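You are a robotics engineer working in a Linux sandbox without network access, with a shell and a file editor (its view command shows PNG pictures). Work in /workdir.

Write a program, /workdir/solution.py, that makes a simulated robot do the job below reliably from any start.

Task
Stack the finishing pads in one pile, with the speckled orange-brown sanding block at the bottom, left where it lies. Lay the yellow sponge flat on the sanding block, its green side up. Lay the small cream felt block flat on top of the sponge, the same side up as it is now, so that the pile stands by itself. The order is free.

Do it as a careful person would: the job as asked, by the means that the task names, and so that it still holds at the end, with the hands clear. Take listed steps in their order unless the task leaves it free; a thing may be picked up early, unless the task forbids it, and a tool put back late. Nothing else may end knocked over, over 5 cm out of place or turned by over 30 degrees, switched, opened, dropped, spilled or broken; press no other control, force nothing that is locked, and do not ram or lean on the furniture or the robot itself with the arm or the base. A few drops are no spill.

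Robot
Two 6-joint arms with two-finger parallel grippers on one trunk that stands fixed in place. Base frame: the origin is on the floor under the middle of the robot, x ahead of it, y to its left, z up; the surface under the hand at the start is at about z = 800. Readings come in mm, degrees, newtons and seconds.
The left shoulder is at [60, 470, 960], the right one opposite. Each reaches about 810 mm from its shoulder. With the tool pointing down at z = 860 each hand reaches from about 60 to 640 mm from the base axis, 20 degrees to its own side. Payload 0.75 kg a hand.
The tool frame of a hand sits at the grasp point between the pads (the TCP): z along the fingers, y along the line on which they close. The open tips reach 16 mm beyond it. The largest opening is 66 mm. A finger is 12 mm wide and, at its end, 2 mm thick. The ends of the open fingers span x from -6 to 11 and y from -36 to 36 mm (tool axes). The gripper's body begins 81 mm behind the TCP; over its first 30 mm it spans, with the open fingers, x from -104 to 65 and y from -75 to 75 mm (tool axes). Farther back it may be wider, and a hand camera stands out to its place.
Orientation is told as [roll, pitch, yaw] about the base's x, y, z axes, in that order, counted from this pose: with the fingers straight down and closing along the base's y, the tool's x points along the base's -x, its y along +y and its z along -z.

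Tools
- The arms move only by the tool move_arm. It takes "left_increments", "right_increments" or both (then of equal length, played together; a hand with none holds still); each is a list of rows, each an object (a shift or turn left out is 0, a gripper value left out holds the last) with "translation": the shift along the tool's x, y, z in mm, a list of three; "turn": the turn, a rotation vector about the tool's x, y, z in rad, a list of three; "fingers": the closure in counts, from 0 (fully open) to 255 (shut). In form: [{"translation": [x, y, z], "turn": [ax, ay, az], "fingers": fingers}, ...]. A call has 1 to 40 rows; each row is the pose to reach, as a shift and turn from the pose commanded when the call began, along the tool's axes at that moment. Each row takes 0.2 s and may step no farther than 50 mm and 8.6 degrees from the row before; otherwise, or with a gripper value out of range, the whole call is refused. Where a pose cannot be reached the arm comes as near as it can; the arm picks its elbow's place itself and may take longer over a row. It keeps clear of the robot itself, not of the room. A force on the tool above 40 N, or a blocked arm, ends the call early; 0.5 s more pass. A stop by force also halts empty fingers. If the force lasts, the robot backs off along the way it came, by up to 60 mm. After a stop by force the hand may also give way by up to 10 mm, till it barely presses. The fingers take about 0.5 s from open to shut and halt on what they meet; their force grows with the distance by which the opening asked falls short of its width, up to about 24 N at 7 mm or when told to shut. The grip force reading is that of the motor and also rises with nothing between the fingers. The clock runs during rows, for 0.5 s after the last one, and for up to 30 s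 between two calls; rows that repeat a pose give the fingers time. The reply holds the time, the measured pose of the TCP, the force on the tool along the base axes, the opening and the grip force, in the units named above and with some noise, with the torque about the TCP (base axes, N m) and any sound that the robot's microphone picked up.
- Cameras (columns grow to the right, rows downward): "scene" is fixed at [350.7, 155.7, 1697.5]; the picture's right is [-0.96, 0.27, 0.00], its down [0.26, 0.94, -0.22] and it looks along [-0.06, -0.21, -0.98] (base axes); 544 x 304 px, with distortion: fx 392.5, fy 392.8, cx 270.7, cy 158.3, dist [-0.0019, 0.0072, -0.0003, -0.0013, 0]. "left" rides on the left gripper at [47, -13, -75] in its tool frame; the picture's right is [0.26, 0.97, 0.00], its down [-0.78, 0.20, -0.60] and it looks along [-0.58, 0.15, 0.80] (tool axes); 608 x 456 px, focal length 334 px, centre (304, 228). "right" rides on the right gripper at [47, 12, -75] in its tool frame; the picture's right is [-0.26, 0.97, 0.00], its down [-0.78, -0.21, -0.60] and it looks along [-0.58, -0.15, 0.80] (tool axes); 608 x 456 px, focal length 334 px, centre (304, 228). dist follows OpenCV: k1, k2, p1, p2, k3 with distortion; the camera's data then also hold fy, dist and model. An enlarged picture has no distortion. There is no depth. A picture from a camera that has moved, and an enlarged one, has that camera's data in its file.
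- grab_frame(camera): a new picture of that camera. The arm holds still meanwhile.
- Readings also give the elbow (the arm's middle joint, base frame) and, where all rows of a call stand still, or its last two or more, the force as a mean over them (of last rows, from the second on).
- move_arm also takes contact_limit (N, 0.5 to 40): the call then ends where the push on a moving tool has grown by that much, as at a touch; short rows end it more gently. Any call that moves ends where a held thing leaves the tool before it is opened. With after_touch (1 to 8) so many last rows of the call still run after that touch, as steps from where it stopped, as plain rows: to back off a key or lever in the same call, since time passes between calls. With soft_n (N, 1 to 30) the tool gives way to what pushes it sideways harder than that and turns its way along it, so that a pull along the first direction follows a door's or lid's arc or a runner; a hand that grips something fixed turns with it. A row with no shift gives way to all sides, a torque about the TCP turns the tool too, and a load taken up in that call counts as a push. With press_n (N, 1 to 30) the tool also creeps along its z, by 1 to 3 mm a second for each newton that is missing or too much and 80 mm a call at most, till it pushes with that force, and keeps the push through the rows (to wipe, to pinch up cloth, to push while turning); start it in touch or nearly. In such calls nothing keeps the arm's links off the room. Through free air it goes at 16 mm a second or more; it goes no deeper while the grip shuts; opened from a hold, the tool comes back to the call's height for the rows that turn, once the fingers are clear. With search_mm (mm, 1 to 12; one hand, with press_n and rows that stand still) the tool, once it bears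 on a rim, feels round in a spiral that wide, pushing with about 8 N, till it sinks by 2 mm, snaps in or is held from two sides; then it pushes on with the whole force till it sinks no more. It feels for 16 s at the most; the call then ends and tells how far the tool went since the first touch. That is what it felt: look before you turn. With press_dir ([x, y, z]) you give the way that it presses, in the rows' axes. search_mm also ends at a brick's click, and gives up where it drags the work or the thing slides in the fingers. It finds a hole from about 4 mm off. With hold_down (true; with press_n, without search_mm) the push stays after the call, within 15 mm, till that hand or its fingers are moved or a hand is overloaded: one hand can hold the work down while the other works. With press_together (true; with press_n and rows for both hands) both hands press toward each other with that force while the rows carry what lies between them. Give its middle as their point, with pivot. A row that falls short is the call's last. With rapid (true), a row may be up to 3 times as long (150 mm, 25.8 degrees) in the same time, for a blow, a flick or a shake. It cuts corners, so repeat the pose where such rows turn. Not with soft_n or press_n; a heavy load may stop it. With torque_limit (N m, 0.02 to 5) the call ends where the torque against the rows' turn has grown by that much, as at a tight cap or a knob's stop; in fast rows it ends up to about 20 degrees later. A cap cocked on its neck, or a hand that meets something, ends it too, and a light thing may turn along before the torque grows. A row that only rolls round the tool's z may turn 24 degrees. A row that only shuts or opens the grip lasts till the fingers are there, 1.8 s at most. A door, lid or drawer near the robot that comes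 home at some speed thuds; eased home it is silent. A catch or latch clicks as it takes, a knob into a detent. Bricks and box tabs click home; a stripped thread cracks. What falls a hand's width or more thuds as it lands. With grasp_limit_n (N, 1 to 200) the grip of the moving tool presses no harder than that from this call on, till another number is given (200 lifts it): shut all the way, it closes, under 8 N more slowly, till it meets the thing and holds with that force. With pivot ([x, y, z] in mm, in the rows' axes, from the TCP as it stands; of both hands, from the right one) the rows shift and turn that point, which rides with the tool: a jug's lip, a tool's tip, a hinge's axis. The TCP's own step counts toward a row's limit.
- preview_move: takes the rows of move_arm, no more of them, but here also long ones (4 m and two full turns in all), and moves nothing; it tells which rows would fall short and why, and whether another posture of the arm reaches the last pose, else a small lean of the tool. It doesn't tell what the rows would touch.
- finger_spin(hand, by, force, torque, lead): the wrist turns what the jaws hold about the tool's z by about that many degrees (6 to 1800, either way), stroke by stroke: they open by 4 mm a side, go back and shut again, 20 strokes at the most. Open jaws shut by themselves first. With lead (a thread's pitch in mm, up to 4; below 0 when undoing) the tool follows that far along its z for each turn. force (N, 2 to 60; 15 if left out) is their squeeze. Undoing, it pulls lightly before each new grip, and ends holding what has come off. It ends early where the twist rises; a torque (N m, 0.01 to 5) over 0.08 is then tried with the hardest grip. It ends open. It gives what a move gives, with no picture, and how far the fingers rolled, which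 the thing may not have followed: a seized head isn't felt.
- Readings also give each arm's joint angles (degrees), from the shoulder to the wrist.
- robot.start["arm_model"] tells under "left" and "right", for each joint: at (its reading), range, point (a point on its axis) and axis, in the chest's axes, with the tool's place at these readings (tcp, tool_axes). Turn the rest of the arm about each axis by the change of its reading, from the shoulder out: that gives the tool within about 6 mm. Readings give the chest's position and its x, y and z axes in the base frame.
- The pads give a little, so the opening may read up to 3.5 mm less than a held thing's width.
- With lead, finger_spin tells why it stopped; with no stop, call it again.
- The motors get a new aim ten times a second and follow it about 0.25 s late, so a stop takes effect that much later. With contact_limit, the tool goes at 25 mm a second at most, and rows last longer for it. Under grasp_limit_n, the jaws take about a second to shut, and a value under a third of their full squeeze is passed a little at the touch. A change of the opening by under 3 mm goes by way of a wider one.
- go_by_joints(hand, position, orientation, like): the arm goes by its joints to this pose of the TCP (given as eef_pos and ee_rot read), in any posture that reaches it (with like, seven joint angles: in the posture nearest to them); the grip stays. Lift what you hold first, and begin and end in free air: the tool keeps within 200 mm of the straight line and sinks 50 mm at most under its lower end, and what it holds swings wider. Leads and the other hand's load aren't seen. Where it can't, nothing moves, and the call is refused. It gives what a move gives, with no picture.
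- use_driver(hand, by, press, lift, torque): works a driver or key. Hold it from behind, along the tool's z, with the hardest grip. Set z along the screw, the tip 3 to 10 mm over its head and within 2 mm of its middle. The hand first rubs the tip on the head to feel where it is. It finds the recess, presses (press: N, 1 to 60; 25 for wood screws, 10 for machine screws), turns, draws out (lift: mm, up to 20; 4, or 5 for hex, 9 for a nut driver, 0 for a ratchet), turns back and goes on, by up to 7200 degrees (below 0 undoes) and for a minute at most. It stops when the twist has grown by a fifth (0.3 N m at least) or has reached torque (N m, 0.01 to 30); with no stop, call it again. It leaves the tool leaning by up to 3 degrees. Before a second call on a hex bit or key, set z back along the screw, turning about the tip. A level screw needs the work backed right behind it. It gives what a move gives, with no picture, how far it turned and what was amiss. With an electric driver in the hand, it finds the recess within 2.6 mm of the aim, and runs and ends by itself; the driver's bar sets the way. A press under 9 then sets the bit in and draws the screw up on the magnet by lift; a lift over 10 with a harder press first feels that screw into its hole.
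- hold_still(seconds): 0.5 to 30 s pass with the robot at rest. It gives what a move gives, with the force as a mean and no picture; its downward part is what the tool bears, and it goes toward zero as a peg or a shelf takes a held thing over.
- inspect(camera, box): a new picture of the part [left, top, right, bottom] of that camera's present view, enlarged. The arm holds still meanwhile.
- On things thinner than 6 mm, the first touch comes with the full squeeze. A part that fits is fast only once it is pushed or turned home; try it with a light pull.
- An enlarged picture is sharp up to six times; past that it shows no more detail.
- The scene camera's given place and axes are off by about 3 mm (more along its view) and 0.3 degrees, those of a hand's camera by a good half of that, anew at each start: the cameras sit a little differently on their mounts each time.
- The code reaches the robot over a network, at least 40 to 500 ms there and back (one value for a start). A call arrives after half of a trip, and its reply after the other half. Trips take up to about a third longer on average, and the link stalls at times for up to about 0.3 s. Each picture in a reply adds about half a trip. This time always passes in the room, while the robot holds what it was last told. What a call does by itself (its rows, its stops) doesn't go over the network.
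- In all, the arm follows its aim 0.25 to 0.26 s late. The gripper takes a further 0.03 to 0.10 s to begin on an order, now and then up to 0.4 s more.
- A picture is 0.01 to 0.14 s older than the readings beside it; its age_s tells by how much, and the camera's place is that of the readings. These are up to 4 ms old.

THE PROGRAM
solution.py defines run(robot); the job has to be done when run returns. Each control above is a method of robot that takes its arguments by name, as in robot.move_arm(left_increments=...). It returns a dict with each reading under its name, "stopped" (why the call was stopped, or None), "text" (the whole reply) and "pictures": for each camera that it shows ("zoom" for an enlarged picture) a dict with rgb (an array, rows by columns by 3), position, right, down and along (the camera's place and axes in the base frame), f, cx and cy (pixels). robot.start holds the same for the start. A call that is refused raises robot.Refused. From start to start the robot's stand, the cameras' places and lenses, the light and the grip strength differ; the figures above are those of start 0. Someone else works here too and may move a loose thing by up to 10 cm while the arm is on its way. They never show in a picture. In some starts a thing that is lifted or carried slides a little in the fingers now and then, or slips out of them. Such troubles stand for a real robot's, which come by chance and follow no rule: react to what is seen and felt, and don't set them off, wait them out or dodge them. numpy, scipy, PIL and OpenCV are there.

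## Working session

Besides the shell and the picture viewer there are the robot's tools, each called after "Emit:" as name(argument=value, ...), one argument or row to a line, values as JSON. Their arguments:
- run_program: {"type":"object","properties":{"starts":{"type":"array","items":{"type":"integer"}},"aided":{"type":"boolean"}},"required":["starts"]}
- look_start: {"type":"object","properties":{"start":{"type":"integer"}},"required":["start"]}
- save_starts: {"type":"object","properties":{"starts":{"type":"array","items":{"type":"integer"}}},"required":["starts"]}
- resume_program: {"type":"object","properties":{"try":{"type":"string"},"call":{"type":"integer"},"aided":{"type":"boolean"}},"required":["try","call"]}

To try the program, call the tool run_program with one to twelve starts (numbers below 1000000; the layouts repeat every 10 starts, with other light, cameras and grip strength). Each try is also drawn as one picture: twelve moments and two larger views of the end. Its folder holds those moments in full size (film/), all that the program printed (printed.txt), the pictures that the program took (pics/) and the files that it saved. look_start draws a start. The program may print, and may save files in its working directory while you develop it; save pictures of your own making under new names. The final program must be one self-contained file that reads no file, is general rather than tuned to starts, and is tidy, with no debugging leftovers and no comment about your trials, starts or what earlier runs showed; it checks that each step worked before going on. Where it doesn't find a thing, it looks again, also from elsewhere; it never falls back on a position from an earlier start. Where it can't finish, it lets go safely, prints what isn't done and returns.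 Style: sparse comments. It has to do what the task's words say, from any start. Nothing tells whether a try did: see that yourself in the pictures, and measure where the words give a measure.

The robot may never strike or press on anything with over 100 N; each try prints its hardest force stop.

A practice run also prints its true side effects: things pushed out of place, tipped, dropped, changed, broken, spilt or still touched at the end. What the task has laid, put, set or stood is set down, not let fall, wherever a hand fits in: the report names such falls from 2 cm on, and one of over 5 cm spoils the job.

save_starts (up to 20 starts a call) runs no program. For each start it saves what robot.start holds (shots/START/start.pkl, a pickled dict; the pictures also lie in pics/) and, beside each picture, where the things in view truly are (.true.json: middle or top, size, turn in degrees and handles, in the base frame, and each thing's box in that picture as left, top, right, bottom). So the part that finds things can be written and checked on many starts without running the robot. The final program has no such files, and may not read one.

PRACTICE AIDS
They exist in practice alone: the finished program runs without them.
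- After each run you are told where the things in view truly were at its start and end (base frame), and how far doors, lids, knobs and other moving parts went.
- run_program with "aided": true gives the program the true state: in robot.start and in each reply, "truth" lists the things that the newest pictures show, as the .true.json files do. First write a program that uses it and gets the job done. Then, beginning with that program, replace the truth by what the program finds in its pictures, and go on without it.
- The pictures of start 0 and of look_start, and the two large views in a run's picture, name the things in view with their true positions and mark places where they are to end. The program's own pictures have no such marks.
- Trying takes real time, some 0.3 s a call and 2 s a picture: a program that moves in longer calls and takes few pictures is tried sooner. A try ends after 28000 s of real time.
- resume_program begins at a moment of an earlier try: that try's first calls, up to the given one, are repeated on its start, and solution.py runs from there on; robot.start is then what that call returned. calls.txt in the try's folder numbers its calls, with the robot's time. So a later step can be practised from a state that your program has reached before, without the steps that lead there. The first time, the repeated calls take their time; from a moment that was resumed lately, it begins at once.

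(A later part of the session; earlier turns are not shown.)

Emit:
run_program(
  starts=[0],
  aided=true,
)

```text
start 0: the program ran to its end; ended at 12 s after 8 calls; force stops 0; side effects: none; picture: runs/002_start0/film.png
truly, at the start (base frame, mm): sponge middle [435.0, -180.0, 816.0]; sanding block middle [435.0, 0.0, 815.0], turned -90.0 degrees; hard felt polishing block middle [435.0, 180.0, 811.0], turned -90.0 degrees; left long clamp screw handle middle [651.0, 232.0, 852.0], turned to 0.0 degrees (shut -3888.0, open 216.0); right long clamp screw handle middle [656.0, -77.0, 852.0], turned to -0.0 degrees (shut -3024.0, open 1080.0); left long clamp clutch tab middle [689.0, 267.0, 853.0], turned to -0.0 degrees (shut 0.0, open 9.0); pine scrap middle [590.0, -280.0, 809.0], turned -20.0 degrees; battery pack middle [525.0, -406.0, 826.0], turned -90.0 degrees; left long clamp sliding jaw middle [704.0, 284.0, 853.0], slid to 876.5 (shut 68.0, open 1000.0)
truly, at the end (base frame, mm): sponge middle [435.0, -180.0, 816.0]; sanding block middle [435.0, 0.0, 815.0], turned -90.0 degrees; hard felt polishing block middle [435.0, 180.0, 811.0], turned -90.0 degrees; pine scrap middle [590.0, -280.0, 809.0], turned -20.0 degrees; left long clamp screw handle middle [651.0, 232.0, 852.0], turned to 0.0 degrees (shut -3888.0, open 216.0); right long clamp screw handle middle [656.0, -77.0, 852.0], turned to -0.0 degrees (shut -3024.0, open 1080.0); battery pack middle [525.0, -406.0, 826.0], turned -90.0 degrees; left long clamp clutch tab middle [689.0, 267.0, 853.0], turned to -0.0 degrees (shut 0.0, open 9.0); right long clamp clutch tab middle [700.0, -127.0, 853.0], turned to -0.0 degrees (shut 0.0, open 9.0); right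 long clamp sliding jaw middle [715.0, -142.0, 853.0], slid to 871.4 (shut 68.0, open 1000.0); left long clamp sliding jaw middle [704.0, 284.0, 853.0], slid to 876.5 (shut 68.0, open 1000.0); cordless driver middle [618.0, -410.0, 826.0], turned -90.0 degrees; driver trigger middle [624.0, -422.0, 826.0], slid to -0.0 (shut 0.0, open 8.0); left long clamp swivel pad middle [758.0, 226.0, 852.0], slid to 0.0 (shut -27.0, open 2.0); right long clamp swivel pad middle [762.0, -85.0, 852.0], slid to -0.0 (shut -21.0, open 8.0); near cross clamp sliding jaw middle [779.0, -178.0, 837.0], slid to 458.2 (shut 68.0, open 1000.0)
truly, parts that move: left long clamp screw handle turns from -3888 (shut) to 216 (open) degrees: 0 at the start, 0 to 0 on the way, 0 at the end; right long clamp screw handle turns from -3024 (shut) to 1080 (open) degrees: -0 at the start, -0 to -0 on the way, -0 at the end; left long clamp clutch tab turns from 0 (shut) to 9 (open) degrees: -0 at the start, -0 to -0 on the way, -0 at the end; left long clamp sliding jaw slides from 68 (shut) to 1000 (open) mm: 876.5 at the start, 876.5 to 876.5 on the way, 876.5 at the end; driver trigger slides from 0 (shut) to 8 (open) mm: -0 at the start, -0 to -0 on the way, -0 at the end; right long clamp clutch tab turns from 0 (shut) to 9 (open) degrees: -0 at the start, -0 to -0 on the way, -0 at the end; right long clamp sliding jaw slides from 68 (shut) to 1000 (open) mm: 871.4 at the start, 871.4 to 871.4 on the way, 871.4 at the end; left long clamp swivel pad slides from -27 (shut) to 2 (open) mm: 0 at the start, 0 to 0 on the way, 0 at the end
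.7, -2.3, -5.0]
left_moment: [0.13, 0.28, 0.01]
left_width: 65.9
left_grip_force: 0.0
left_joint angles: [31.5, 17.5, 0.0, 80.4, 0.4, 83.9, -58.3]
left_elbow: [184.7, 391.9, 1228.5]
right_eef_pos: [431.8, -240.2, 1003.2]
right_ee_rot: [0.2, -0.1, 89.8]
right_ft_force: [-13.8, -8.4, -3.3]
right_moment: [-0.15, 0.26, -0.03]
right_width: 66.1
right_grip_force: 0.0
right_joint angles: [31.6, 15.8, 0.0, 79.9, 0.1, 84.5, -58.2]
right_elbow: [178.4, -397.1, 1230.3]
left joints allow a turn about the tool's z of: [110.0, -230.0]
right joints allow a turn about the tool's z of: [230.0, -110.0]
chest position: [-0.0, 0.1, 959.8]
chest axes: [[1.0, 0.0, 0.0], [0.0, 1.0, 0.0], [0.0, 0.0, 1.0]]
right cmd [ 435. -210.  940.] got [436.6, -210.4, 946.5] [-0.4, -0.5, 90.0] [2.6, 1.6, 5.8] 5.4 []
left cmd [435. 210. 930.] got [436.8, 209.8, 938.1] [0.6, -1.0, -89.8] [3.2, -1.0, 6.9] 5.4 []
right cmd [ 435. -190.  900.] got [436.5, -189.7, 908.3] [-0.4, -0.5, 89.9] [3.0, 1.8, 6.6] 6.9 []
left cmd [435. 190. 890.] got [436.0, 189.5, 897.4] [0.5, -0.9, -89.8] [1.4, -0.5, 5.6] 6.9 []
right cmd [ 435. -180.  875.] got [437.2, -178.7, 882.5] [-0.4, -0.5, 90.0] [2.4, 1.0, 6.2] 8.5 []
left cmd [435. 180. 865.] got [436.0, 179.0, 873.1] [0.5, -0.9, -89.8] [3.1, -1.3, 5.7] 8.5 []
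right cmd [ 435. -180.  860.] got [437.4, -177.6, 867.2] [-0.4, -0.5, 90.0] [3.1, 1.1, 5.8] 10.1 []
left cmd [435. 180. 850.] got [437.0, 177.8, 858.7] [0.6, -1.0, -89.8] [3.7, -2.4, 6.5] 10.1 []
t: 11.7
left_eef_pos: [436.6, 177.9, 858.1]
left_ee_rot: [0.6, -0.9, -89.8]
left_ft_force: [2.9, -1.8, 5.0]
left_mean force: [3.27, -1.8, 5.78]
left_moment: [0.17, 0.33, -0.02]
left_width: 65.9
left_grip_force: 0.1
left_joint angles: [37.6, 30.4, 0.0, 85.4, 0.4, 63.2, -52.4]
left_elbow: [223.4, 346.9, 1186.5]
right_eef_pos: [437.1, -177.8, 866.7]
right_ee_rot: [-0.3, -0.5, 90.0]
right_ft_force: [1.3, 0.1, 5.3]
right_mean force: [1.99, 0.9, 5.28]
right_moment: [-0.12, 0.26, 0.04]
right_width: 66.1
right_grip_force: 0.0
right_joint angles: [37.7, 30.0, 0.0, 84.3, 0.1, 65.2, -52.4]
right_elbow: [219.3, -347.3, 1189.1]
chest position: [-0.0, 0.1, 959.8]
chest axes: [[1.0, 0.0, 0.0], [0.0, 1.0, 0.0], [0.0, 0.0, 1.0]]
taken
3.07 times; it has an f, cx and cy of its own {'position': array([ 350.7,  155.7, 1697.5]), 'right': array([-0.9631,  0.2691,  0.    ]), 'down': array([ 0.2627,  0.9404, -0.2158]), 'along': array([-0.0581, -0.2079, -0.9764]), 'f': 1206.3, 'cx': 427.5, 'cy': 240.4, 'age_s': 0.037, 'rgb': (307, 544, 3)}
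```

```bash
cd /workdir; ls -R runs/002_start0 | head -50; cat runs/002_start0/calls.txt; head -c 1500 runs/002_start0/printed.txt
```

```text
runs/002_start0:
calls.txt
film
film.png
log.pkl
pics
printed.txt
solution.py

runs/002_start0/film:
00_0s.png
01_0s.png
02_5s.png
03_5s.png
04_5s.png
05_5s.png
06_12s.png
07_12s.png
08_12s.png
09_12s.png
10_12s.png
11_12s.png

runs/002_start0/pics:
000_left.json
000_left.png
000_right.json
000_right.png
000_scene.json
000_scene.png
009_right.json
009_right.png
010_zoom.json
010_zoom.png
1 3.8 s move_arm
2 5.4 s move_arm
3 6.9 s move_arm
4 8.5 s move_arm
5 10.1 s move_arm
6 11.7 s hold_still
7 11.7 s grab_frame
8 11.8 s inspect
{'sponge': {'name': 'sponge', 'centre': [435.0, -180.0, 816.0], 'corners': [[465.0, -225.0, 803.0], [465.0, -135.0, 803.0], [405.0, -135.0, 803.0], [405.0, -225.0, 829.0]], 'top_z': 832.0}, 'sanding block': {'name': 'sanding block', 'centre': [435.0, 0.0, 815.0], 'size': [110.0, 62.0, 30.0], 'yaw': -90.0, 'tilt': 0, 'foot_top_z': [800.0, 830.0]}, 'hard felt polishing block': {'name': 'hard felt polishing block', 'centre': [435.0, 180.0, 811.0], 'size': [70.0, 50.0, 22.0], 'yaw': -90.0, 'tilt': 0, 'foot_top_z': [800.0, 822.0]}, 'left long clamp screw handle': {'name': 'left long clamp screw handle', 'centre': [651.0, 232.0, 852.0], 'handles': [[632.0, 233.0, 852.0]], 'moves': 'turns', 'axis': [1.0, -0.06, 0.0], 'pivot': [642.0, 233.0, 852.0], 'now': 0.0, 'shut_open': [-3888.0, 216.0]}, 'right long clamp screw handle': {'name': 'right long clamp screw handle', 'centre': [656.0, -77.0, 852.0], 'handles': [[636.0, -76.0, 852.0]], 'moves': 'turns', 'axis': [1.0, -0.07, 0.0], 'pivot': [646.0, -77.0, 852.0], 'now': -0.0, 'shut_open': [-3024.0, 1080.0]}, 'left long clamp clutch tab': {'name': 'left long clamp clutch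 tab', 'centre': [689.0, 267.0, 853.0], 'moves': 'turns', 'axis': [0.0, 0.0, 1.0], 'pivot': [692.0, 309.0, 853.0], 'now': -0.0, 'shut_open': [0.0, 9.0]}, 'pine scrap': {'name': 'pine scrap', 'centre': [590.0, -280.0, 809.0], 'size': [60.0, 40.0, 19.0], 'yaw': -20.0, 'tilt': 0, 'foot_top_z': [800.0, 819.0]}, 'battery pack': {'name': 'battery pack', 'centre': [525.0, -406.0,
```

View /workdir/runs/002_start0/film.png

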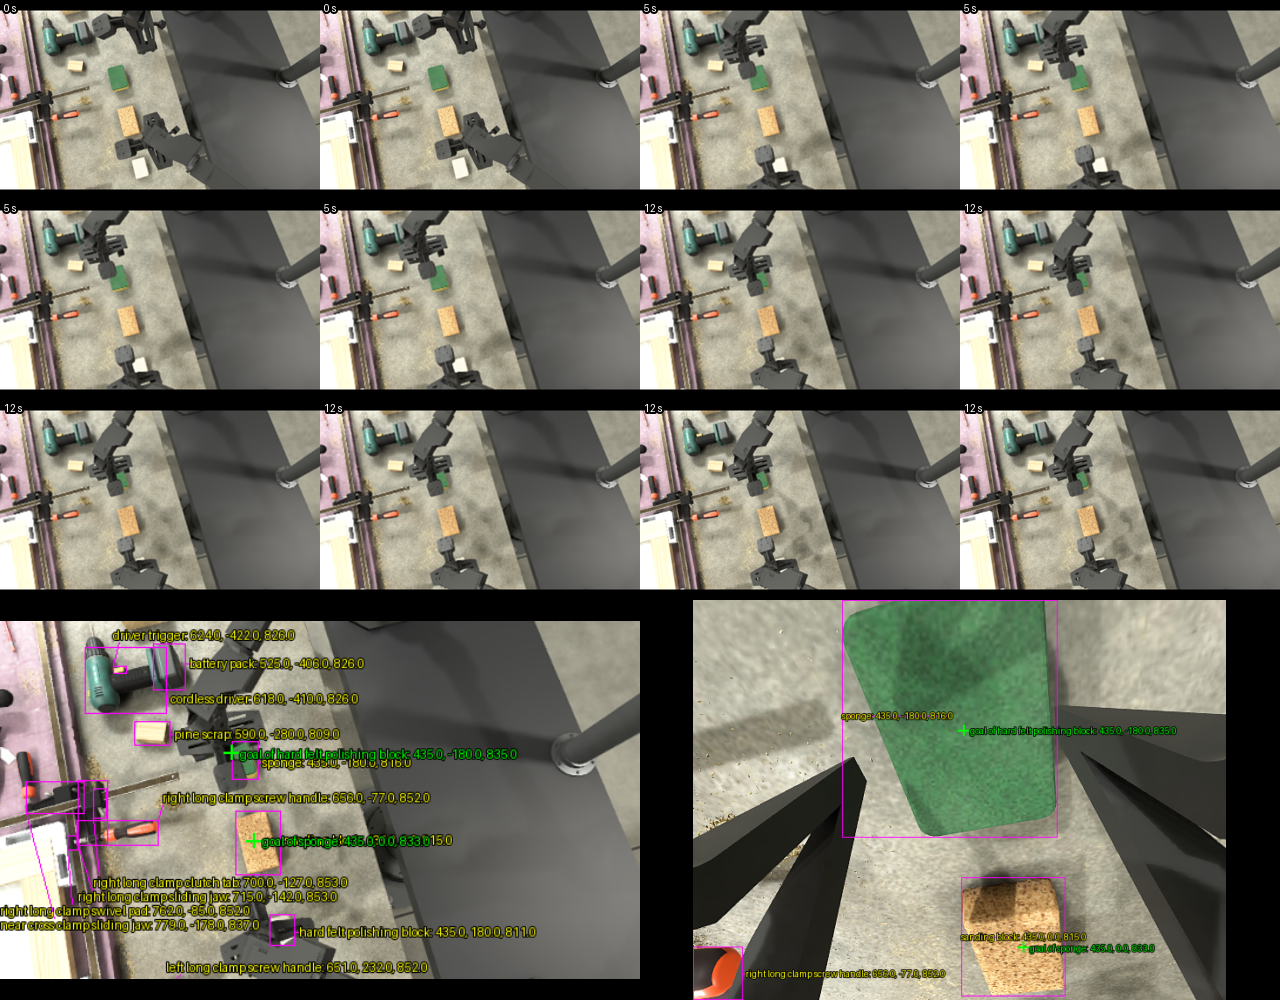

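```bash
cd /workdir; cat > solution.py <<'EOF'
import numpy as np, pickle
from scipy.spatial.transform import Rotation as Rot
R0=np.diag([-1.,1,-1])
def rot(rpy): return Rot.from_euler('xyz',rpy,degrees=True).as_matrix()@R0
def run(robot):
    log=[]
    s=robot.start
    cmd={h:[np.array(s[h+'_eef_pos']),rot(s[h+'_ee_rot'])] for h in('left','right')}
    T={t['name']:t for t in (s['truth'] if isinstance(s['truth'],list) else s['truth']['things'])}
    def rows(h,p,R,n,**k):
        p0,Rc=cmd[h]
        d=Rc.T@(np.array(p)-p0); w=Rot.from_matrix(Rc.T@R).as_rotvec()
        cmd[h]=[np.array(p,float),R]
        return [dict(translation=list(d*(i+1)/n),turn=list(w*(i+1)/n),**k) for i in range(n)]
    def go(n,f=0,**tg):
        r=robot.move_arm(**{h+'_increments':rows(h,p,R,n,fingers=f) for h,(p,R) in tg.items()})
        return r
    def snap(r,tag,cams=('left','right')):
        e=dict(tag=tag,r=r,T=T,cmd={h:list(v) for h,v in cmd.items()})
        for c in cams:
            g=robot.grab_frame(camera=c); e[c]=g['pictures'][c]; e[c+'_keys']=list(g)
            e[c+'_r']={k:v for k,v in g.items() if k!='pictures'}
        log.append(e)
    sp=np.array(T['sponge']['centre']); fe=np.array(T['hard felt polishing block']['centre'])
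    r=go(16,right=([sp[0],sp[1]-80,1000],rot([0,0,90])),left=([fe[0],fe[1]+80,1000],rot([0,0,-90])))
    snap(r,'high',('left','right','scene'))
    p=log[-1]['scene']; c=np.array(T['sanding block']['centre'])-p['position']
    u=p['cx']+p['f']*(c@p['right'])/(c@p['along']); v=p['cy']+p['f']*(c@p['down'])/(c@p['along'])
    u=float(np.clip(u,60,484)); v=float(np.clip(v,45,259))
    log[-1]['zoom']=robot.inspect(camera='scene',box=[int(u-60),int(v-45),int(u+60),int(v+45)])['pictures']['zoom']
    r=go(5,f=255,right=([sp[0],sp[1]-80,1000],rot([0,0,90])),left=([fe[0],fe[1]+80,1000],rot([0,0,-90])))
    snap(r,'shut')
    for dy,z in((40,930),(25,890),(10,865)):
        r=go(5,right=([sp[0],sp[1]-dy,z],rot([0,0,90])),left=([fe[0],fe[1]+dy,z-10],rot([0,0,-90])))
        snap(r,z)
    print(log[-1]['left_keys'])
    pickle.dump(log,open('log.pkl','wb'))
EOF
```

```text
(no output)
```

Emit:
run_program(
  starts=[0,1,2,3,4,5],
  aided=true,
)

```text
start 0: the program ran to its end; ended at 12 s after 17 calls; force stops 0; side effects: none; picture: runs/003_start0/film.png
truly, at the start (base frame, mm): sponge middle [435.0, -180.0, 816.0]; sanding block middle [435.0, 0.0, 815.0], turned -90.0 degrees; hard felt polishing block middle [435.0, 180.0, 811.0], turned -90.0 degrees; left long clamp screw handle middle [651.0, 232.0, 852.0], turned to 0.0 degrees (shut -3888.0, open 216.0); right long clamp screw handle middle [656.0, -77.0, 852.0], turned to -0.0 degrees (shut -3024.0, open 1080.0); left long clamp clutch tab middle [689.0, 267.0, 853.0], turned to -0.0 degrees (shut 0.0, open 9.0); pine scrap middle [590.0, -280.0, 809.0], turned -20.0 degrees; battery pack middle [525.0, -406.0, 826.0], turned -90.0 degrees; left long clamp sliding jaw middle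 [704.0, 284.0, 853.0], slid to 876.5 (shut 68.0, open 1000.0)
truly, at the end (base frame, mm): sponge middle [435.0, -180.0, 816.0]; sanding block middle [435.0, 0.0, 815.0], turned -90.0 degrees; hard felt polishing block middle [435.0, 180.0, 811.0], turned -90.0 degrees; pine scrap middle [590.0, -280.0, 809.0], turned -20.0 degrees; left long clamp screw handle middle [651.0, 232.0, 852.0], turned to 0.0 degrees (shut -3888.0, open 216.0); battery pack middle [525.0, -406.0, 826.0], turned -90.0 degrees; right long clamp screw handle middle [656.0, -77.0, 852.0], turned to -0.0 degrees (shut -3024.0, open 1080.0); right long clamp clutch tab middle [700.0, -127.0, 853.0], turned to -0.0 degrees (shut 0.0, open 9.0); right long clamp sliding jaw middle [715.0, -142.0, 853.0], slid to 871.4 (shut 68.0, open 1000.0); cordless driver middle [618.0, -410.0, 826.0], turned -90.0 degrees; driver trigger middle [624.0, -422.0, 826.0], slid to -0.0 (shut 0.0, open 8.0); right long clamp swivel pad middle [762.0, -85.0, 852.0], slid to -0.0 (shut -21.0, open 8.0); near cross clamp sliding jaw middle [779.0, -178.0, 837.0], slid to 458.2 (shut 68.0, open 1000.0); near cross clamp clutch tab middle [795.0, -193.0, 837.0], turned to -0.0 degrees (shut 0.0, open 9.0); near cross clamp middle [799.0, -225.0, 837.0], turned -90.0 degrees; driver chuck middle [665.0, -491.0, 826.0], turned to 0.0 degrees (shut 0.0, open 360.0)
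truly, parts that move: left long clamp screw handle turns from -3888 (shut) to 216 (open) degrees: 0 at the start, 0 to 0 on the way, 0 at the end; right long clamp screw handle turns from -3024 (shut) to 1080 (open) degrees: -0 at the start, -0 to -0 on the way, -0 at the end; left long clamp clutch tab turns from 0 (shut) to 9 (open) degrees: -0 at the start, -0 to -0 on the way, -0 at the end; left long clamp sliding jaw slides from 68 (shut) to 1000 (open) mm: 876.5 at the start, 876.5 to 876.5 on the way, 876.5 at the end; driver trigger slides from 0 (shut) to 8 (open) mm: -0 at the start, -0 to -0 on the way, -0 at the end; right long clamp clutch tab turns from 0 (shut) to 9 (open) degrees: -0 at the start, -0 to -0 on the way, -0 at the end; right long clamp sliding jaw slides from 68 (shut) to 1000 (open) mm: 871.4 at the start, 871.4 to 871.4 on the way, 871.4 at the end; left long clamp swivel pad slides from -27 (shut) to 2 (open) mm: 0 at the start, 0 to 0 on the way, 0 at the end
['stopped', 'text', 'taken', 'truth', 'pictures']

start 1: the program ran to its end; ended at 12 s after 17 calls; force stops 0; side effects: none; picture: runs/003_start1/film.png
truly, at the start (base frame, mm): sponge middle [485.0, -230.0, 816.0]; sanding block middle [485.0, -50.0, 815.0], turned -90.0 degrees; hard felt polishing block middle [485.0, 130.0, 811.0], turned -90.0 degrees; battery pack middle [575.0, -456.0, 826.0], turned -90.0 degrees; pine scrap middle [640.0, -330.0, 809.0], turned -20.0 degrees; left long clamp screw handle middle [701.0, 182.0, 852.0], turned to 0.0 degrees (shut -3888.0, open 216.0); right long clamp screw handle middle [706.0, -127.0, 852.0], turned to -0.0 degrees (shut -3024.0, open 1080.0); left long clamp clutch tab middle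 [739.0, 217.0, 853.0], turned to -0.0 degrees (shut 0.0, open 9.0)
truly, at the end (base frame, mm): sponge middle [485.0, -230.0, 816.0]; sanding block middle [485.0, -50.0, 815.0], turned -90.0 degrees; hard felt polishing block middle [485.0, 130.0, 811.0], turned -90.0 degrees; pine scrap middle [640.0, -330.0, 809.0], turned -20.0 degrees; battery pack middle [575.0, -456.0, 826.0], turned -90.0 degrees; right long clamp screw handle middle [706.0, -127.0, 852.0], turned to -0.0 degrees (shut -3024.0, open 1080.0); right long clamp clutch tab middle [750.0, -177.0, 853.0], turned to -0.0 degrees (shut 0.0, open 9.0); right long clamp sliding jaw middle [765.0, -192.0, 853.0], slid to 871.4 (shut 68.0, open 1000.0); cordless driver middle [668.0, -460.0, 826.0], turned -90.0 degrees; driver trigger middle [674.0, -472.0, 826.0], slid to -0.0 (shut 0.0, open 8.0); right long clamp swivel pad middle [812.0, -135.0, 852.0], slid to -0.0 (shut -21.0, open 8.0); near cross clamp sliding jaw middle [829.0, -228.0, 837.0], slid to 458.2 (shut 68.0, open 1000.0); near cross clamp clutch tab middle [845.0, -243.0, 837.0], turned to -0.0 degrees (shut 0.0, open 9.0); near cross clamp middle [849.0, -275.0, 837.0], turned -90.0 degrees; driver chuck middle [715.0, -541.0, 826.0], turned to 0.0 degrees (shut 0.0, open 360.0); corner block middle [884.0, -122.0, 838.0], turned 0.0 degrees
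truly, parts that move: left long clamp screw handle turns from -3888 (shut) to 216 (open) degrees: 0 at the start, 0 to 0 on the way, 0 at the end; right long clamp screw handle turns from -3024 (shut) to 1080 (open) degrees: -0 at the start, -0 to -0 on the way, -0 at the end; left long clamp clutch tab turns from 0 (shut) to 9 (open) degrees: -0 at the start, -0 to -0 on the way, -0 at the end; driver trigger slides from 0 (shut) to 8 (open) mm: -0 at the start, -0 to -0 on the way, -0 at the end; left long clamp sliding jaw slides from 68 (shut) to 1000 (open) mm: 876.5 at the start, 876.5 to 876.5 on the way, 876.5 at the end; right long clamp clutch tab turns from 0 (shut) to 9 (open) degrees: -0 at the start, -0 to -0 on the way, -0 at the end; right long clamp sliding jaw slides from 68 (shut) to 1000 (open) mm: 871.4 at the start, 871.4 to 871.4 on the way, 871.4 at the end; left long clamp swivel pad slides from -27 (shut) to 2 (open) mm: 0 at the start, 0 to 0 on the way, 0 at the end
['stopped', 'text', 'taken', 'truth', 'pictures']

start 2: the program ran to its end; ended at 12 s after 17 calls; force stops 0; side effects: none; picture: runs/003_start2/film.png
truly, at the start (base frame, mm): sponge middle [435.0, -230.0, 816.0]; sanding block middle [435.0, -50.0, 815.0], turned -90.0 degrees; hard felt polishing block middle [435.0, 130.0, 811.0], turned -90.0 degrees; battery pack middle [525.0, -456.0, 826.0], turned -90.0 degrees; pine scrap middle [590.0, -330.0, 809.0], turned -20.0 degrees; cordless driver middle [618.0, -460.0, 826.0], turned -90.0 degrees; driver trigger middle [624.0, -472.0, 826.0], slid to -0.0 (shut 0.0, open 8.0); right long clamp screw handle middle [656.0, -127.0, 852.0], turned to -0.0 degrees (shut -3024.0, open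 1080.0); right long clamp clutch tab middle [700.0, -177.0, 853.0], turned to -0.0 degrees (shut 0.0, open 9.0); right long clamp sliding jaw middle [715.0, -192.0, 853.0], slid to 871.4 (shut 68.0, open 1000.0); left long clamp screw handle middle [651.0, 182.0, 852.0], turned to 0.0 degrees (shut -3888.0, open 216.0); near cross clamp sliding jaw middle [779.0, -228.0, 837.0], slid to 458.2 (shut 68.0, open 1000.0); left long clamp clutch tab middle [689.0, 217.0, 853.0], turned to -0.0 degrees (shut 0.0, open 9.0); near cross clamp clutch tab middle [795.0, -243.0, 837.0], turned to -0.0 degrees (shut 0.0, open 9.0); right long clamp swivel pad middle [762.0, -135.0, 852.0], slid to -0.0 (shut -21.0, open 8.0); left long clamp sliding jaw middle [704.0, 234.0, 853.0], slid to 876.5 (shut 68.0, open 1000.0)
truly, at the end (base frame, mm): sponge middle [435.0, -230.0, 816.0]; sanding block middle [435.0, -50.0, 815.0], turned -90.0 degrees; hard felt polishing block middle [435.0, 130.0, 811.0], turned -90.0 degrees; pine scrap middle [590.0, -330.0, 809.0], turned -20.0 degrees; left long clamp screw handle middle [651.0, 182.0, 852.0], turned to 0.0 degrees (shut -3888.0, open 216.0); right long clamp screw handle middle [656.0, -127.0, 852.0], turned to -0.0 degrees (shut -3024.0, open 1080.0); left long clamp clutch tab middle [689.0, 217.0, 853.0], turned to -0.0 degrees (shut 0.0, open 9.0); right long clamp clutch tab middle [700.0, -177.0, 853.0], turned to -0.0 degrees (shut 0.0, open 9.0); left long clamp sliding jaw middle [704.0, 234.0, 853.0], slid to 876.5 (shut 68.0, open 1000.0); right long clamp sliding jaw middle [715.0, -192.0, 853.0], slid to 871.4 (shut 68.0, open 1000.0); left long clamp swivel pad middle [758.0, 176.0, 852.0], slid to 0.0 (shut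 -27.0, open 2.0); right long clamp swivel pad middle [762.0, -135.0, 852.0], slid to -0.0 (shut -21.0, open 8.0); near cross clamp sliding jaw middle [779.0, -228.0, 837.0], slid to 458.2 (shut 68.0, open 1000.0); near cross clamp clutch tab middle [795.0, -243.0, 837.0], turned to -0.0 degrees (shut 0.0, open 9.0); near cross clamp middle [799.0, -275.0, 837.0], turned -90.0 degrees; corner block middle [834.0, 166.0, 838.0], turned -90.0 degrees
truly, parts that move: driver trigger slides from 0 (shut) to 8 (open) mm: -0 at the start, -0 to -0 on the way, -0 at the end; right long clamp screw handle turns from -3024 (shut) to 1080 (open) degrees: -0 at the start, -0 to -0 on the way, -0 at the end; right long clamp clutch tab turns from 0 (shut) to 9 (open) degrees: -0 at the start, -0 to -0 on the way, -0 at the end; right long clamp sliding jaw slides from 68 (shut) to 1000 (open) mm: 871.4 at the start, 871.4 to 871.4 on the way, 871.4 at the end; left long clamp screw handle turns from -3888 (shut) to 216 (open) degrees: 0 at the start, 0 to 0 on the way, 0 at the end; near cross clamp sliding jaw slides from 68 (shut) to 1000 (open) mm: 458.2 at the start, 458.2 to 458.2 on the way, 458.2 at the end; left long clamp clutch tab turns from 0 (shut) to 9 (open) degrees: -0 at the start, -0 to -0 on the way, -0 at the end; near cross clamp clutch tab turns from 0 (shut) to 9 (open) degrees: -0 at the start, -0 to -0 on the way, -0 at the end
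['stopped', 'text', 'taken', 'truth', 'pictures']

start 3: the program ran to its end; ended at 20 s after 17 calls; force stops 0; side effects: none; picture: runs/003_start3/film.png
truly, at the start (base frame, mm): sponge middle [435.0, -180.0, 816.0]; sanding block middle [435.0, 0.0, 815.0], turned -90.0 degrees; hard felt polishing block middle [435.0, 180.0, 811.0], turned -90.0 degrees; left long clamp screw handle middle [651.0, 232.0, 852.0], turned to 0.0 degrees (shut -3888.0, open 216.0); pine scrap middle [590.0, -280.0, 809.0], turned -20.0 degrees; battery pack middle [525.0, -406.0, 826.0], turned -90.0 degrees; right long clamp screw handle middle [656.0, -77.0, 852.0], turned to -0.0 degrees (shut -3024.0, open 1080.0); left long clamp clutch tab middle [689.0, 267.0, 853.0], turned to -0.0 degrees (shut 0.0, open 9.0); right long clamp clutch tab middle [700.0, -127.0, 853.0], turned to -0.0 degrees (shut 0.0, open 9.0); left long clamp sliding jaw middle [704.0, 284.0, 853.0], slid to 876.5 (shut 68.0, open 1000.0); right long clamp sliding jaw middle [715.0, -142.0, 853.0], slid to 871.4 (shut 68.0, open 1000.0)
truly, at the end (base frame, mm): sponge middle [435.0, -180.0, 816.0]; sanding block middle [435.0, 0.0, 815.0], turned -90.0 degrees; hard felt polishing block middle [435.0, 180.0, 811.0], turned -90.0 degrees; pine scrap middle [590.0, -280.0, 809.0], turned -20.0 degrees; battery pack middle [525.0, -406.0, 826.0], turned -90.0 degrees; right long clamp screw handle middle [656.0, -77.0, 852.0], turned to -0.0 degrees (shut -3024.0, open 1080.0); right long clamp clutch tab middle [700.0, -127.0, 853.0], turned to -0.0 degrees (shut 0.0, open 9.0); right long clamp sliding jaw middle [715.0, -142.0, 853.0], slid to 871.4 (shut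 68.0, open 1000.0); cordless driver middle [618.0, -410.0, 826.0], turned -90.0 degrees; driver trigger middle [624.0, -422.0, 826.0], slid to -0.0 (shut 0.0, open 8.0); near cross clamp sliding jaw middle [779.0, -178.0, 837.0], slid to 458.2 (shut 68.0, open 1000.0); right long clamp swivel pad middle [762.0, -85.0, 852.0], slid to -0.0 (shut -21.0, open 8.0); near cross clamp clutch tab middle [795.0, -193.0, 837.0], turned to -0.0 degrees (shut 0.0, open 9.0); near cross clamp middle [799.0, -225.0, 837.0], turned -90.0 degrees; driver chuck middle [665.0, -491.0, 826.0], turned to 0.0 degrees (shut 0.0, open 360.0); corner block middle [834.0, -72.0, 838.0], turned 0.0 degrees
truly, parts that move: left long clamp screw handle turns from -3888 (shut) to 216 (open) degrees: 0 at the start, 0 to 0 on the way, 0 at the end; right long clamp screw handle turns from -3024 (shut) to 1080 (open) degrees: -0 at the start, -0 to -0 on the way, -0 at the end; left long clamp clutch tab turns from 0 (shut) to 9 (open) degrees: -0 at the start, -0 to -0 on the way, -0 at the end; right long clamp clutch tab turns from 0 (shut) to 9 (open) degrees: -0 at the start, -0 to -0 on the way, -0 at the end; left long clamp sliding jaw slides from 68 (shut) to 1000 (open) mm: 876.5 at the start, 876.5 to 876.5 on the way, 876.5 at the end; right long clamp sliding jaw slides from 68 (shut) to 1000 (open) mm: 871.4 at the start, 871.4 to 871.4 on the way, 871.4 at the end; driver trigger slides from 0 (shut) to 8 (open) mm: -0 at the start, -0 to -0 on the way, -0 at the end; left long clamp swivel pad slides from -27 (shut) to 2 (open) mm: 0 at the start, 0 to 0 on the way, 0 at the end
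['stopped', 'text', 'taken', 'truth', 'pictures']

start 4: the program ran to its end; ended at 13 s after 17 calls; force stops 0; side effects: none; picture: runs/003_start4/film.png
truly, at the start (base frame, mm): sponge middle [485.0, -230.0, 816.0]; sanding block middle [485.0, -50.0, 815.0], turned -90.0 degrees; hard felt polishing block middle [485.0, 130.0, 811.0], turned -90.0 degrees; battery pack middle [575.0, -456.0, 826.0], turned -90.0 degrees; pine scrap middle [640.0, -330.0, 809.0], turned -20.0 degrees; cordless driver middle [668.0, -460.0, 826.0], turned -90.0 degrees; driver trigger middle [675.0, -472.0, 826.0], slid to -0.0 (shut 0.0, open 8.0); left long clamp screw handle middle [701.0, 182.0, 852.0], turned to 0.0 degrees (shut -3888.0, open 216.0); right long clamp screw handle middle [706.0, -127.0, 852.0], turned to -0.0 degrees (shut -3024.0, open 1080.0); right long clamp clutch tab middle [750.0, -177.0, 853.0], turned to -0.0 degrees (shut 0.0, open 9.0); brass screw middle [605.0, -640.0, 850.0], turned to 0.0 degrees (shut -1800.0, open 2520.0); right long clamp sliding jaw middle [765.0, -191.0, 853.0], slid to 871.4 (shut 68.0, open 1000.0); driver chuck middle [715.0, -540.0, 826.0], turned to 0.0 degrees (shut 0.0, open 360.0); left long clamp clutch tab middle [739.0, 217.0, 853.0], turned to -0.0 degrees (shut 0.0, open 9.0)
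truly, at the end (base frame, mm): sponge middle [485.0, -230.0, 816.0]; sanding block middle [485.0, -50.0, 815.0], turned -90.0 degrees; hard felt polishing block middle [485.0, 130.0, 811.0], turned -90.0 degrees; pine scrap middle [640.0, -330.0, 809.0], turned -20.0 degrees; left long clamp screw handle middle [701.0, 182.0, 852.0], turned to 0.0 degrees (shut -3888.0, open 216.0); right long clamp screw handle middle [706.0, -127.0, 852.0], turned to -0.0 degrees (shut -3024.0, open 1080.0); left long clamp clutch tab middle [739.0, 217.0, 853.0], turned to -0.0 degrees (shut 0.0, open 9.0); right long clamp clutch tab middle [750.0, -177.0, 853.0], turned to -0.0 degrees (shut 0.0, open 9.0); right long clamp sliding jaw middle [765.0, -191.0, 853.0], slid to 871.4 (shut 68.0, open 1000.0); left long clamp sliding jaw middle [754.0, 234.0, 853.0], slid to 876.5 (shut 68.0, open 1000.0); left long clamp swivel pad middle [808.0, 176.0, 852.0], slid to 0.0 (shut -27.0, open 2.0); right long clamp swivel pad middle [812.0, -135.0, 852.0], slid to -0.0 (shut -21.0, open 8.0); near cross clamp middle [849.0, -275.0, 837.0], turned -90.0 degrees; corner block middle [884.0, 166.0, 838.0], turned -90.0 degrees; corner block middle [884.0, -122.0, 838.0], turned 0.0 degrees; jig right wing cam middle [813.0, 414.0, 833.0], turned to 0.0 degrees (shut 0.0, open 80.0)
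truly, parts that move: driver trigger slides from 0 (shut) to 8 (open) mm: -0 at the start, -0 to -0 on the way, -0 at the end; left long clamp screw handle turns from -3888 (shut) to 216 (open) degrees: 0 at the start, 0 to 0 on the way, 0 at the end; right long clamp screw handle turns from -3024 (shut) to 1080 (open) degrees: -0 at the start, -0 to -0 on the way, -0 at the end; right long clamp clutch tab turns from 0 (shut) to 9 (open) degrees: -0 at the start, -0 to -0 on the way, -0 at the end; brass screw turns from -1800 (shut) to 2520 (open) degrees: 0 at the start, 0 to 0 on the way, 0 at the end; right long clamp sliding jaw slides from 68 (shut) to 1000 (open) mm: 871.4 at the start, 871.4 to 871.4 on the way, 871.4 at the end; driver chuck turns from 0 (shut) to 360 (open) degrees: 0 at the start, 0 to 0 on the way, 0 at the end; left long clamp clutch tab turns from 0 (shut) to 9 (open) degrees: -0 at the start, -0 to -0 on the way, -0 at the end
['stopped', 'text', 'taken', 'truth', 'pictures']

start 5: the program ran to its end; ended at 12 s after 17 calls; force stops 0; side effects: none; picture: runs/003_start5/film.png
truly, at the start (base frame, mm): sponge middle [435.0, -230.0, 816.0]; sanding block middle [435.0, -50.0, 815.0], turned -90.0 degrees; hard felt polishing block middle [435.0, 130.0, 811.0], turned -90.0 degrees; battery pack middle [525.0, -456.0, 826.0], turned -90.0 degrees; pine scrap middle [590.0, -330.0, 809.0], turned -20.0 degrees; left long clamp screw handle middle [651.0, 182.0, 852.0], turned to 0.0 degrees (shut -3888.0, open 216.0); right long clamp screw handle middle [656.0, -127.0, 852.0], turned to -0.0 degrees (shut -3024.0, open 1080.0); cordless driver middle [618.0, -460.0, 826.0], turned -90.0 degrees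; driver trigger middle [625.0, -472.0, 826.0], slid to -0.0 (shut 0.0, open 8.0); right long clamp clutch tab middle [700.0, -177.0, 853.0], turned to -0.0 degrees (shut 0.0, open 9.0); left long clamp clutch tab middle [689.0, 217.0, 853.0], turned to -0.0 degrees (shut 0.0, open 9.0); right long clamp sliding jaw middle [715.0, -191.0, 853.0], slid to 871.4 (shut 68.0, open 1000.0); left long clamp sliding jaw middle [704.0, 234.0, 853.0], slid to 876.5 (shut 68.0, open 1000.0); left long clamp swivel pad middle [758.0, 176.0, 852.0], slid to 0.0 (shut -27.0, open 2.0); driver chuck middle [665.0, -540.0, 826.0], turned to 0.0 degrees (shut 0.0, open 360.0)
truly, at the end (base frame, mm): sponge middle [435.0, -230.0, 816.0]; sanding block middle [435.0, -50.0, 815.0], turned -90.0 degrees; hard felt polishing block middle [435.0, 130.0, 811.0], turned -90.0 degrees; pine scrap middle [590.0, -330.0, 809.0], turned -20.0 degrees; left long clamp screw handle middle [651.0, 182.0, 852.0], turned to 0.0 degrees (shut -3888.0, open 216.0); battery pack middle [525.0, -456.0, 826.0], turned -90.0 degrees; right long clamp screw handle middle [656.0, -127.0, 852.0], turned to -0.0 degrees (shut -3024.0, open 1080.0); right long clamp clutch tab middle [700.0, -177.0, 853.0], turned to -0.0 degrees (shut 0.0, open 9.0); right long clamp sliding jaw middle [715.0, -191.0, 853.0], slid to 871.4 (shut 68.0, open 1000.0); cordless driver middle [618.0, -460.0, 826.0], turned -90.0 degrees; driver trigger middle [625.0, -472.0, 826.0], slid to -0.0 (shut 0.0, open 8.0); right long clamp swivel pad middle [762.0, -135.0, 852.0], slid to -0.0 (shut -21.0, open 8.0); near cross clamp sliding jaw middle [779.0, -228.0, 837.0], slid to 458.2 (shut 68.0, open 1000.0); near cross clamp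 clutch tab middle [795.0, -243.0, 837.0], turned to -0.0 degrees (shut 0.0, open 9.0); near cross clamp middle [799.0, -275.0, 837.0], turned -90.0 degrees; driver chuck middle [665.0, -540.0, 826.0], turned to 0.0 degrees (shut 0.0, open 360.0)
truly, parts that move: left long clamp screw handle turns from -3888 (shut) to 216 (open) degrees: 0 at the start, 0 to 0 on the way, 0 at the end; right long clamp screw handle turns from -3024 (shut) to 1080 (open) degrees: -0 at the start, -0 to -0 on the way, -0 at the end; driver trigger slides from 0 (shut) to 8 (open) mm: -0 at the start, -0 to -0 on the way, -0 at the end; right long clamp clutch tab turns from 0 (shut) to 9 (open) degrees: -0 at the start, -0 to -0 on the way, -0 at the end; left long clamp clutch tab turns from 0 (shut) to 9 (open) degrees: -0 at the start, -0 to -0 on the way, -0 at the end; right long clamp sliding jaw slides from 68 (shut) to 1000 (open) mm: 871.4 at the start, 871.4 to 871.4 on the way, 871.4 at the end; left long clamp sliding jaw slides from 68 (shut) to 1000 (open) mm: 876.5 at the start, 876.5 to 876.5 on the way, 876.5 at the end; left long clamp swivel pad slides from -27 (shut) to 2 (open) mm: 0 at the start, 0 to 0 on the way, 0 at the end
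['stopped', 'text', 'taken', 'truth', 'pictures']
```

```bash
cd /workdir; python3 -c "
import pickle,numpy as np
from PIL import Image
L=pickle.load(open('runs/003_start1/log.pkl','rb'))
Image.fromarray(np.vstack([np.hstack([L[i][h]['rgb'] for i in (1,2,4)]) for h in ('right','left')])).save('my/a.png')
Z=[pickle.load(open(f'runs/003_start{i}/log.pkl','rb'))[0]['zoom']['rgb'] for i in range(6)]
print([z.shape for z in Z])
Image.fromarray(np.vstack([np.hstack(Z[:3]),np.hstack(Z[3:])])).save('my/b.png')
"
```

```text
[(307, 544, 3), (307, 544, 3), (307, 544, 3), (307, 544, 3), (307, 544, 3), (307, 544, 3)]
```

View /workdir/my/a.png

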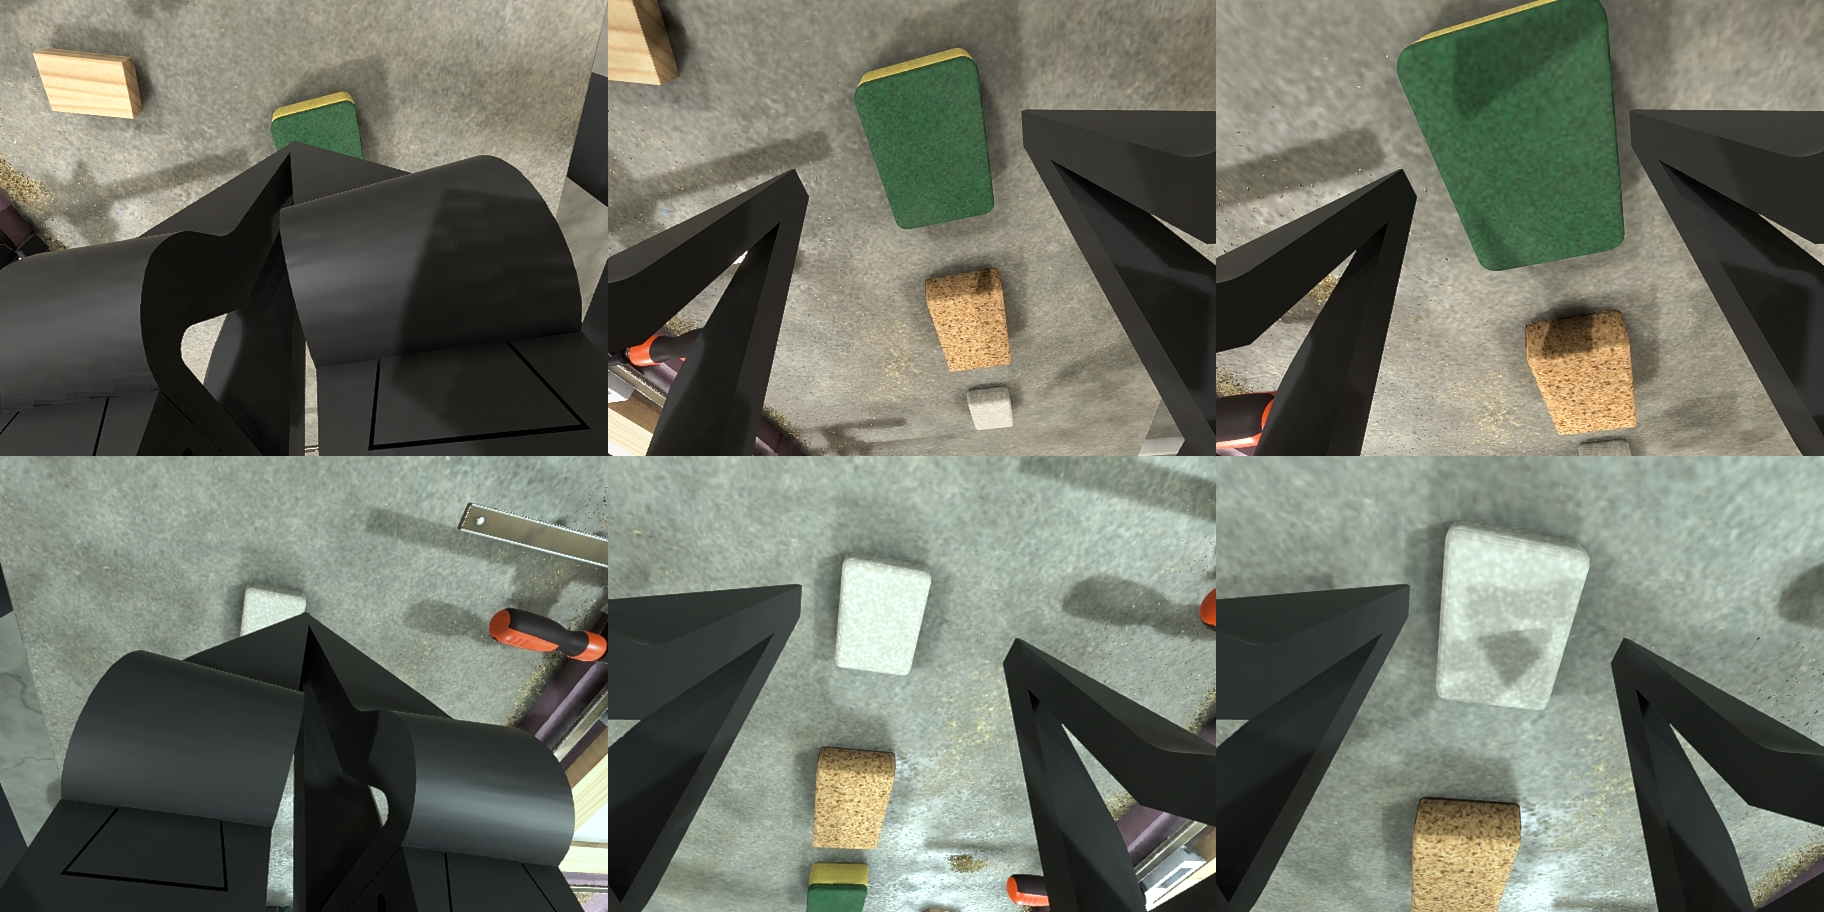

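View /workdir/my/b.png

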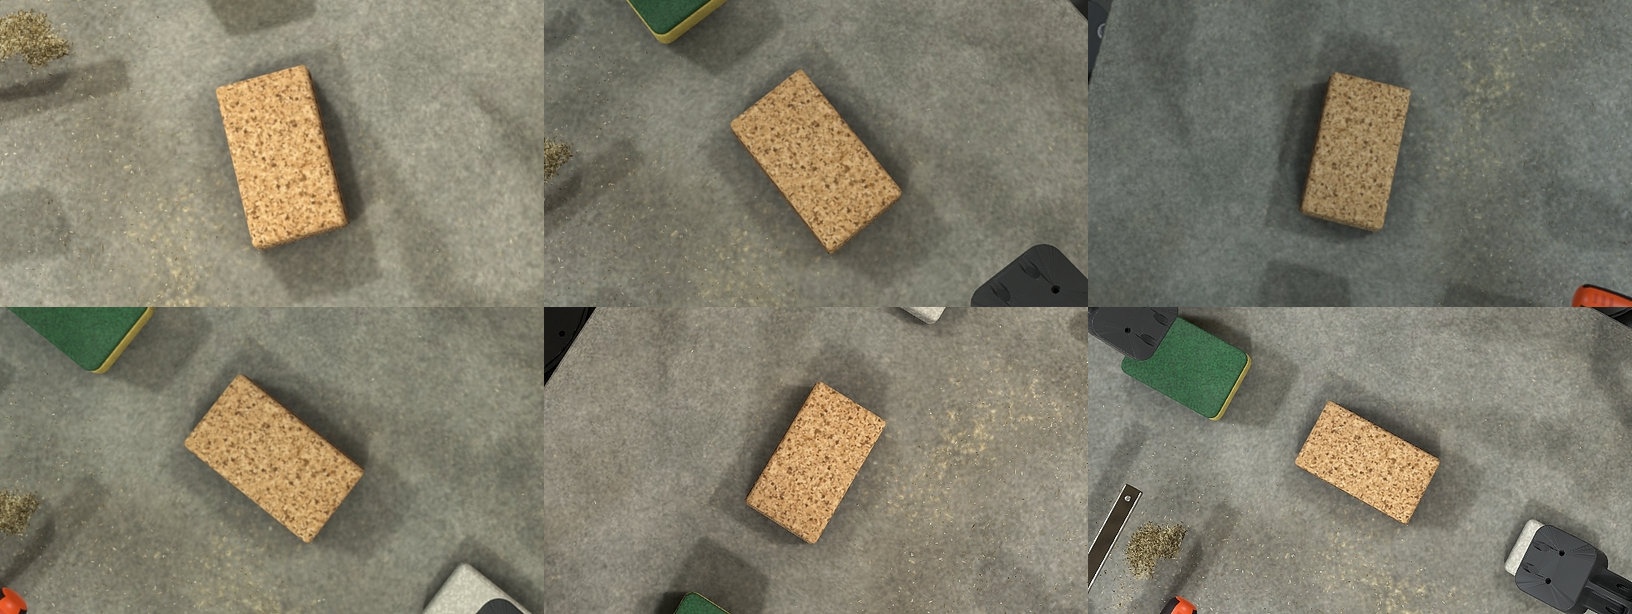

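```bash
cd /workdir; python3 -c "
import pickle,numpy as np
from PIL import Image
for i in range(0,20,3):
  s=pickle.load(open(f'shots/{i}/start.pkl','rb'))
  for h in ('left','right'):
    m=s['arm_model'][h]; P=np.array(m['point']); t=np.array(m['tcp'])
    print(i,h,np.round([np.linalg.norm(P[3]-P[1]),np.linalg.norm(P[5]-P[3]),np.linalg.norm(t-P[5])],1),P[1], s['pictures'][h]['f'],s['pictures'][h]['cx'],s['pictures'][h]['cy'],s['pictures'][h].get('dist'),end=' ')
    from scipy.spatial.transform import Rotation as Rot
    R=Rot.from_euler('xyz',s[h+'_ee_rot'],degrees=True).as_matrix()@np.diag([-1.,1,-1]); p=s['pictures'][h]
    print(np.round(R.T@(p['position']-s[h+'_eef_pos']),1),np.round(R.T@p['along'],3),np.round(R.T@p['right'],3))
  p=s['pictures']['scene']; print('   ',p['f'],p['fy'],p['cx'],p['cy'],p['dist'],p['model'])
L=pickle.load(open('runs/003_start2/log.pkl','rb'))
a=L[3]['right']['rgb'][0:290,170:460]; b=L[3]['left']['rgb'][0:290,170:460]; c=L[4]['left']['rgb'][311:456,170:315]
Image.fromarray(np.hstack([np.array(Image.fromarray(x).resize((580,580),Image.BICUBIC)) for x in (a,b,c)])).save('my/a.png')
"
```

```text
0 left [305.9 299.9 199.7] [ 60. 470.   0.] 333.9 304.0 228.0 None [ 46.1 -13.2 -75.5] [-0.577  0.153  0.802] [ 0.254  0.967 -0.001]
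0 right [305.9 300.  199.8] [  60. -470.    0.] 333.9 304.0 228.0 None [ 47.1  12.  -75.4] [-0.578 -0.152  0.802] [-0.257  0.966 -0.002]
    392.5 392.8 270.7 158.3 [-0.0019  0.0072 -0.0003 -0.0013  0.    ] radial
3 left [305.8 300.  199.7] [ 60. 470.   0.] 333.9 304.0 228.0 None [ 47.5 -14.  -75.4] [-0.578  0.153  0.801] [0.256 0.967 0.001]
3 right [305.8 300.  199.7] [  60. -470.    0.] 333.9 304.0 228.0 None [ 47.5  12.3 -75.9] [-0.578 -0.153  0.801] [-0.255  0.967  0.   ]
    376.4 376.7 270.7 158.3 [-0.0019  0.0072 -0.0003 -0.0013  0.    ] radial
6 left [305.9 299.9 199.7] [ 60. 470.   0.] 333.9 304.0 228.0 None [ 48.  -12.5 -75.3] [-0.578  0.152  0.802] [0.255 0.967 0.001]
6 right [305.8 300.  199.8] [  60. -470.    0.] 333.9 304.0 228.0 None [ 47.3  12.4 -75.3] [-0.577 -0.153  0.802] [-0.257  0.967 -0.   ]
    374.5 374.7 270.7 158.3 [-0.0019  0.0072 -0.0003 -0.0013  0.    ] radial
9 left [305.9 300.  199.7] [ 60. 470.   0.] 333.9 304.0 228.0 None [ 48.4 -12.1 -75.3] [-0.577  0.153  0.802] [ 0.256  0.967 -0.   ]
9 right [305.9 300.  199.8] [  60. -470.    0.] 333.9 304.0 228.0 None [ 47.4  13.  -75.9] [-0.577 -0.153  0.802] [-0.257  0.966 -0.   ]
    418.7 419.0 270.7 158.3 [-0.0019  0.0072 -0.0003 -0.0013  0.    ] radial
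12 left [305.9 300.  199.8] [ 60. 470.   0.] 333.9 304.0 228.0 None [ 46.1 -11.4 -75.4] [-0.576  0.152  0.804] [0.257 0.966 0.001]
12 right [305.9 300.  199.7] [  60. -470.    0.] 333.9 304.0 228.0 None [ 46.5  12.8 -75.8] [-0.576 -0.154  0.802] [-0.256  0.967  0.002]
    364.5 364.7 270.7 158.3 [-0.0019  0.0072 -0.0003 -0.0013  0.    ] radial
15 left [305.8 299.9 199.7] [ 60. 470.   0.] 333.9 304.0 228.0 None [ 47.  -11.  -75.5] [-0.575  0.153  0.804] [ 0.257  0.966 -0.001]
15 right [305.9 300.  199.7] [  60. -470.    0.] 333.9 304.0 228.0 None [ 47.2  12.4 -75.7] [-0.575 -0.152  0.804] [-0.255  0.967  0.   ]
    418.7 419.0 270.7 158.3 [-0.0019  0.0072 -0.0003 -0.0013  0.    ] radial
18 left [305.9 300.1 199.7] [ 60. 470.   0.] 333.9 304.0 228.0 None [ 46.3 -12.  -75.3] [-0.577  0.152  0.802] [0.257 0.967 0.001]
18 right [305.9 300.  199.8] [  60. -470.    0.] 333.9 304.0 228.0 None [ 47.   12.8 -75.5] [-0.575 -0.154  0.803] [-0.256  0.967  0.002]
    418.7 419.0 270.7 158.3 [-0.0019  0.0072 -0.0003 -0.0013  0.    ] radial
```

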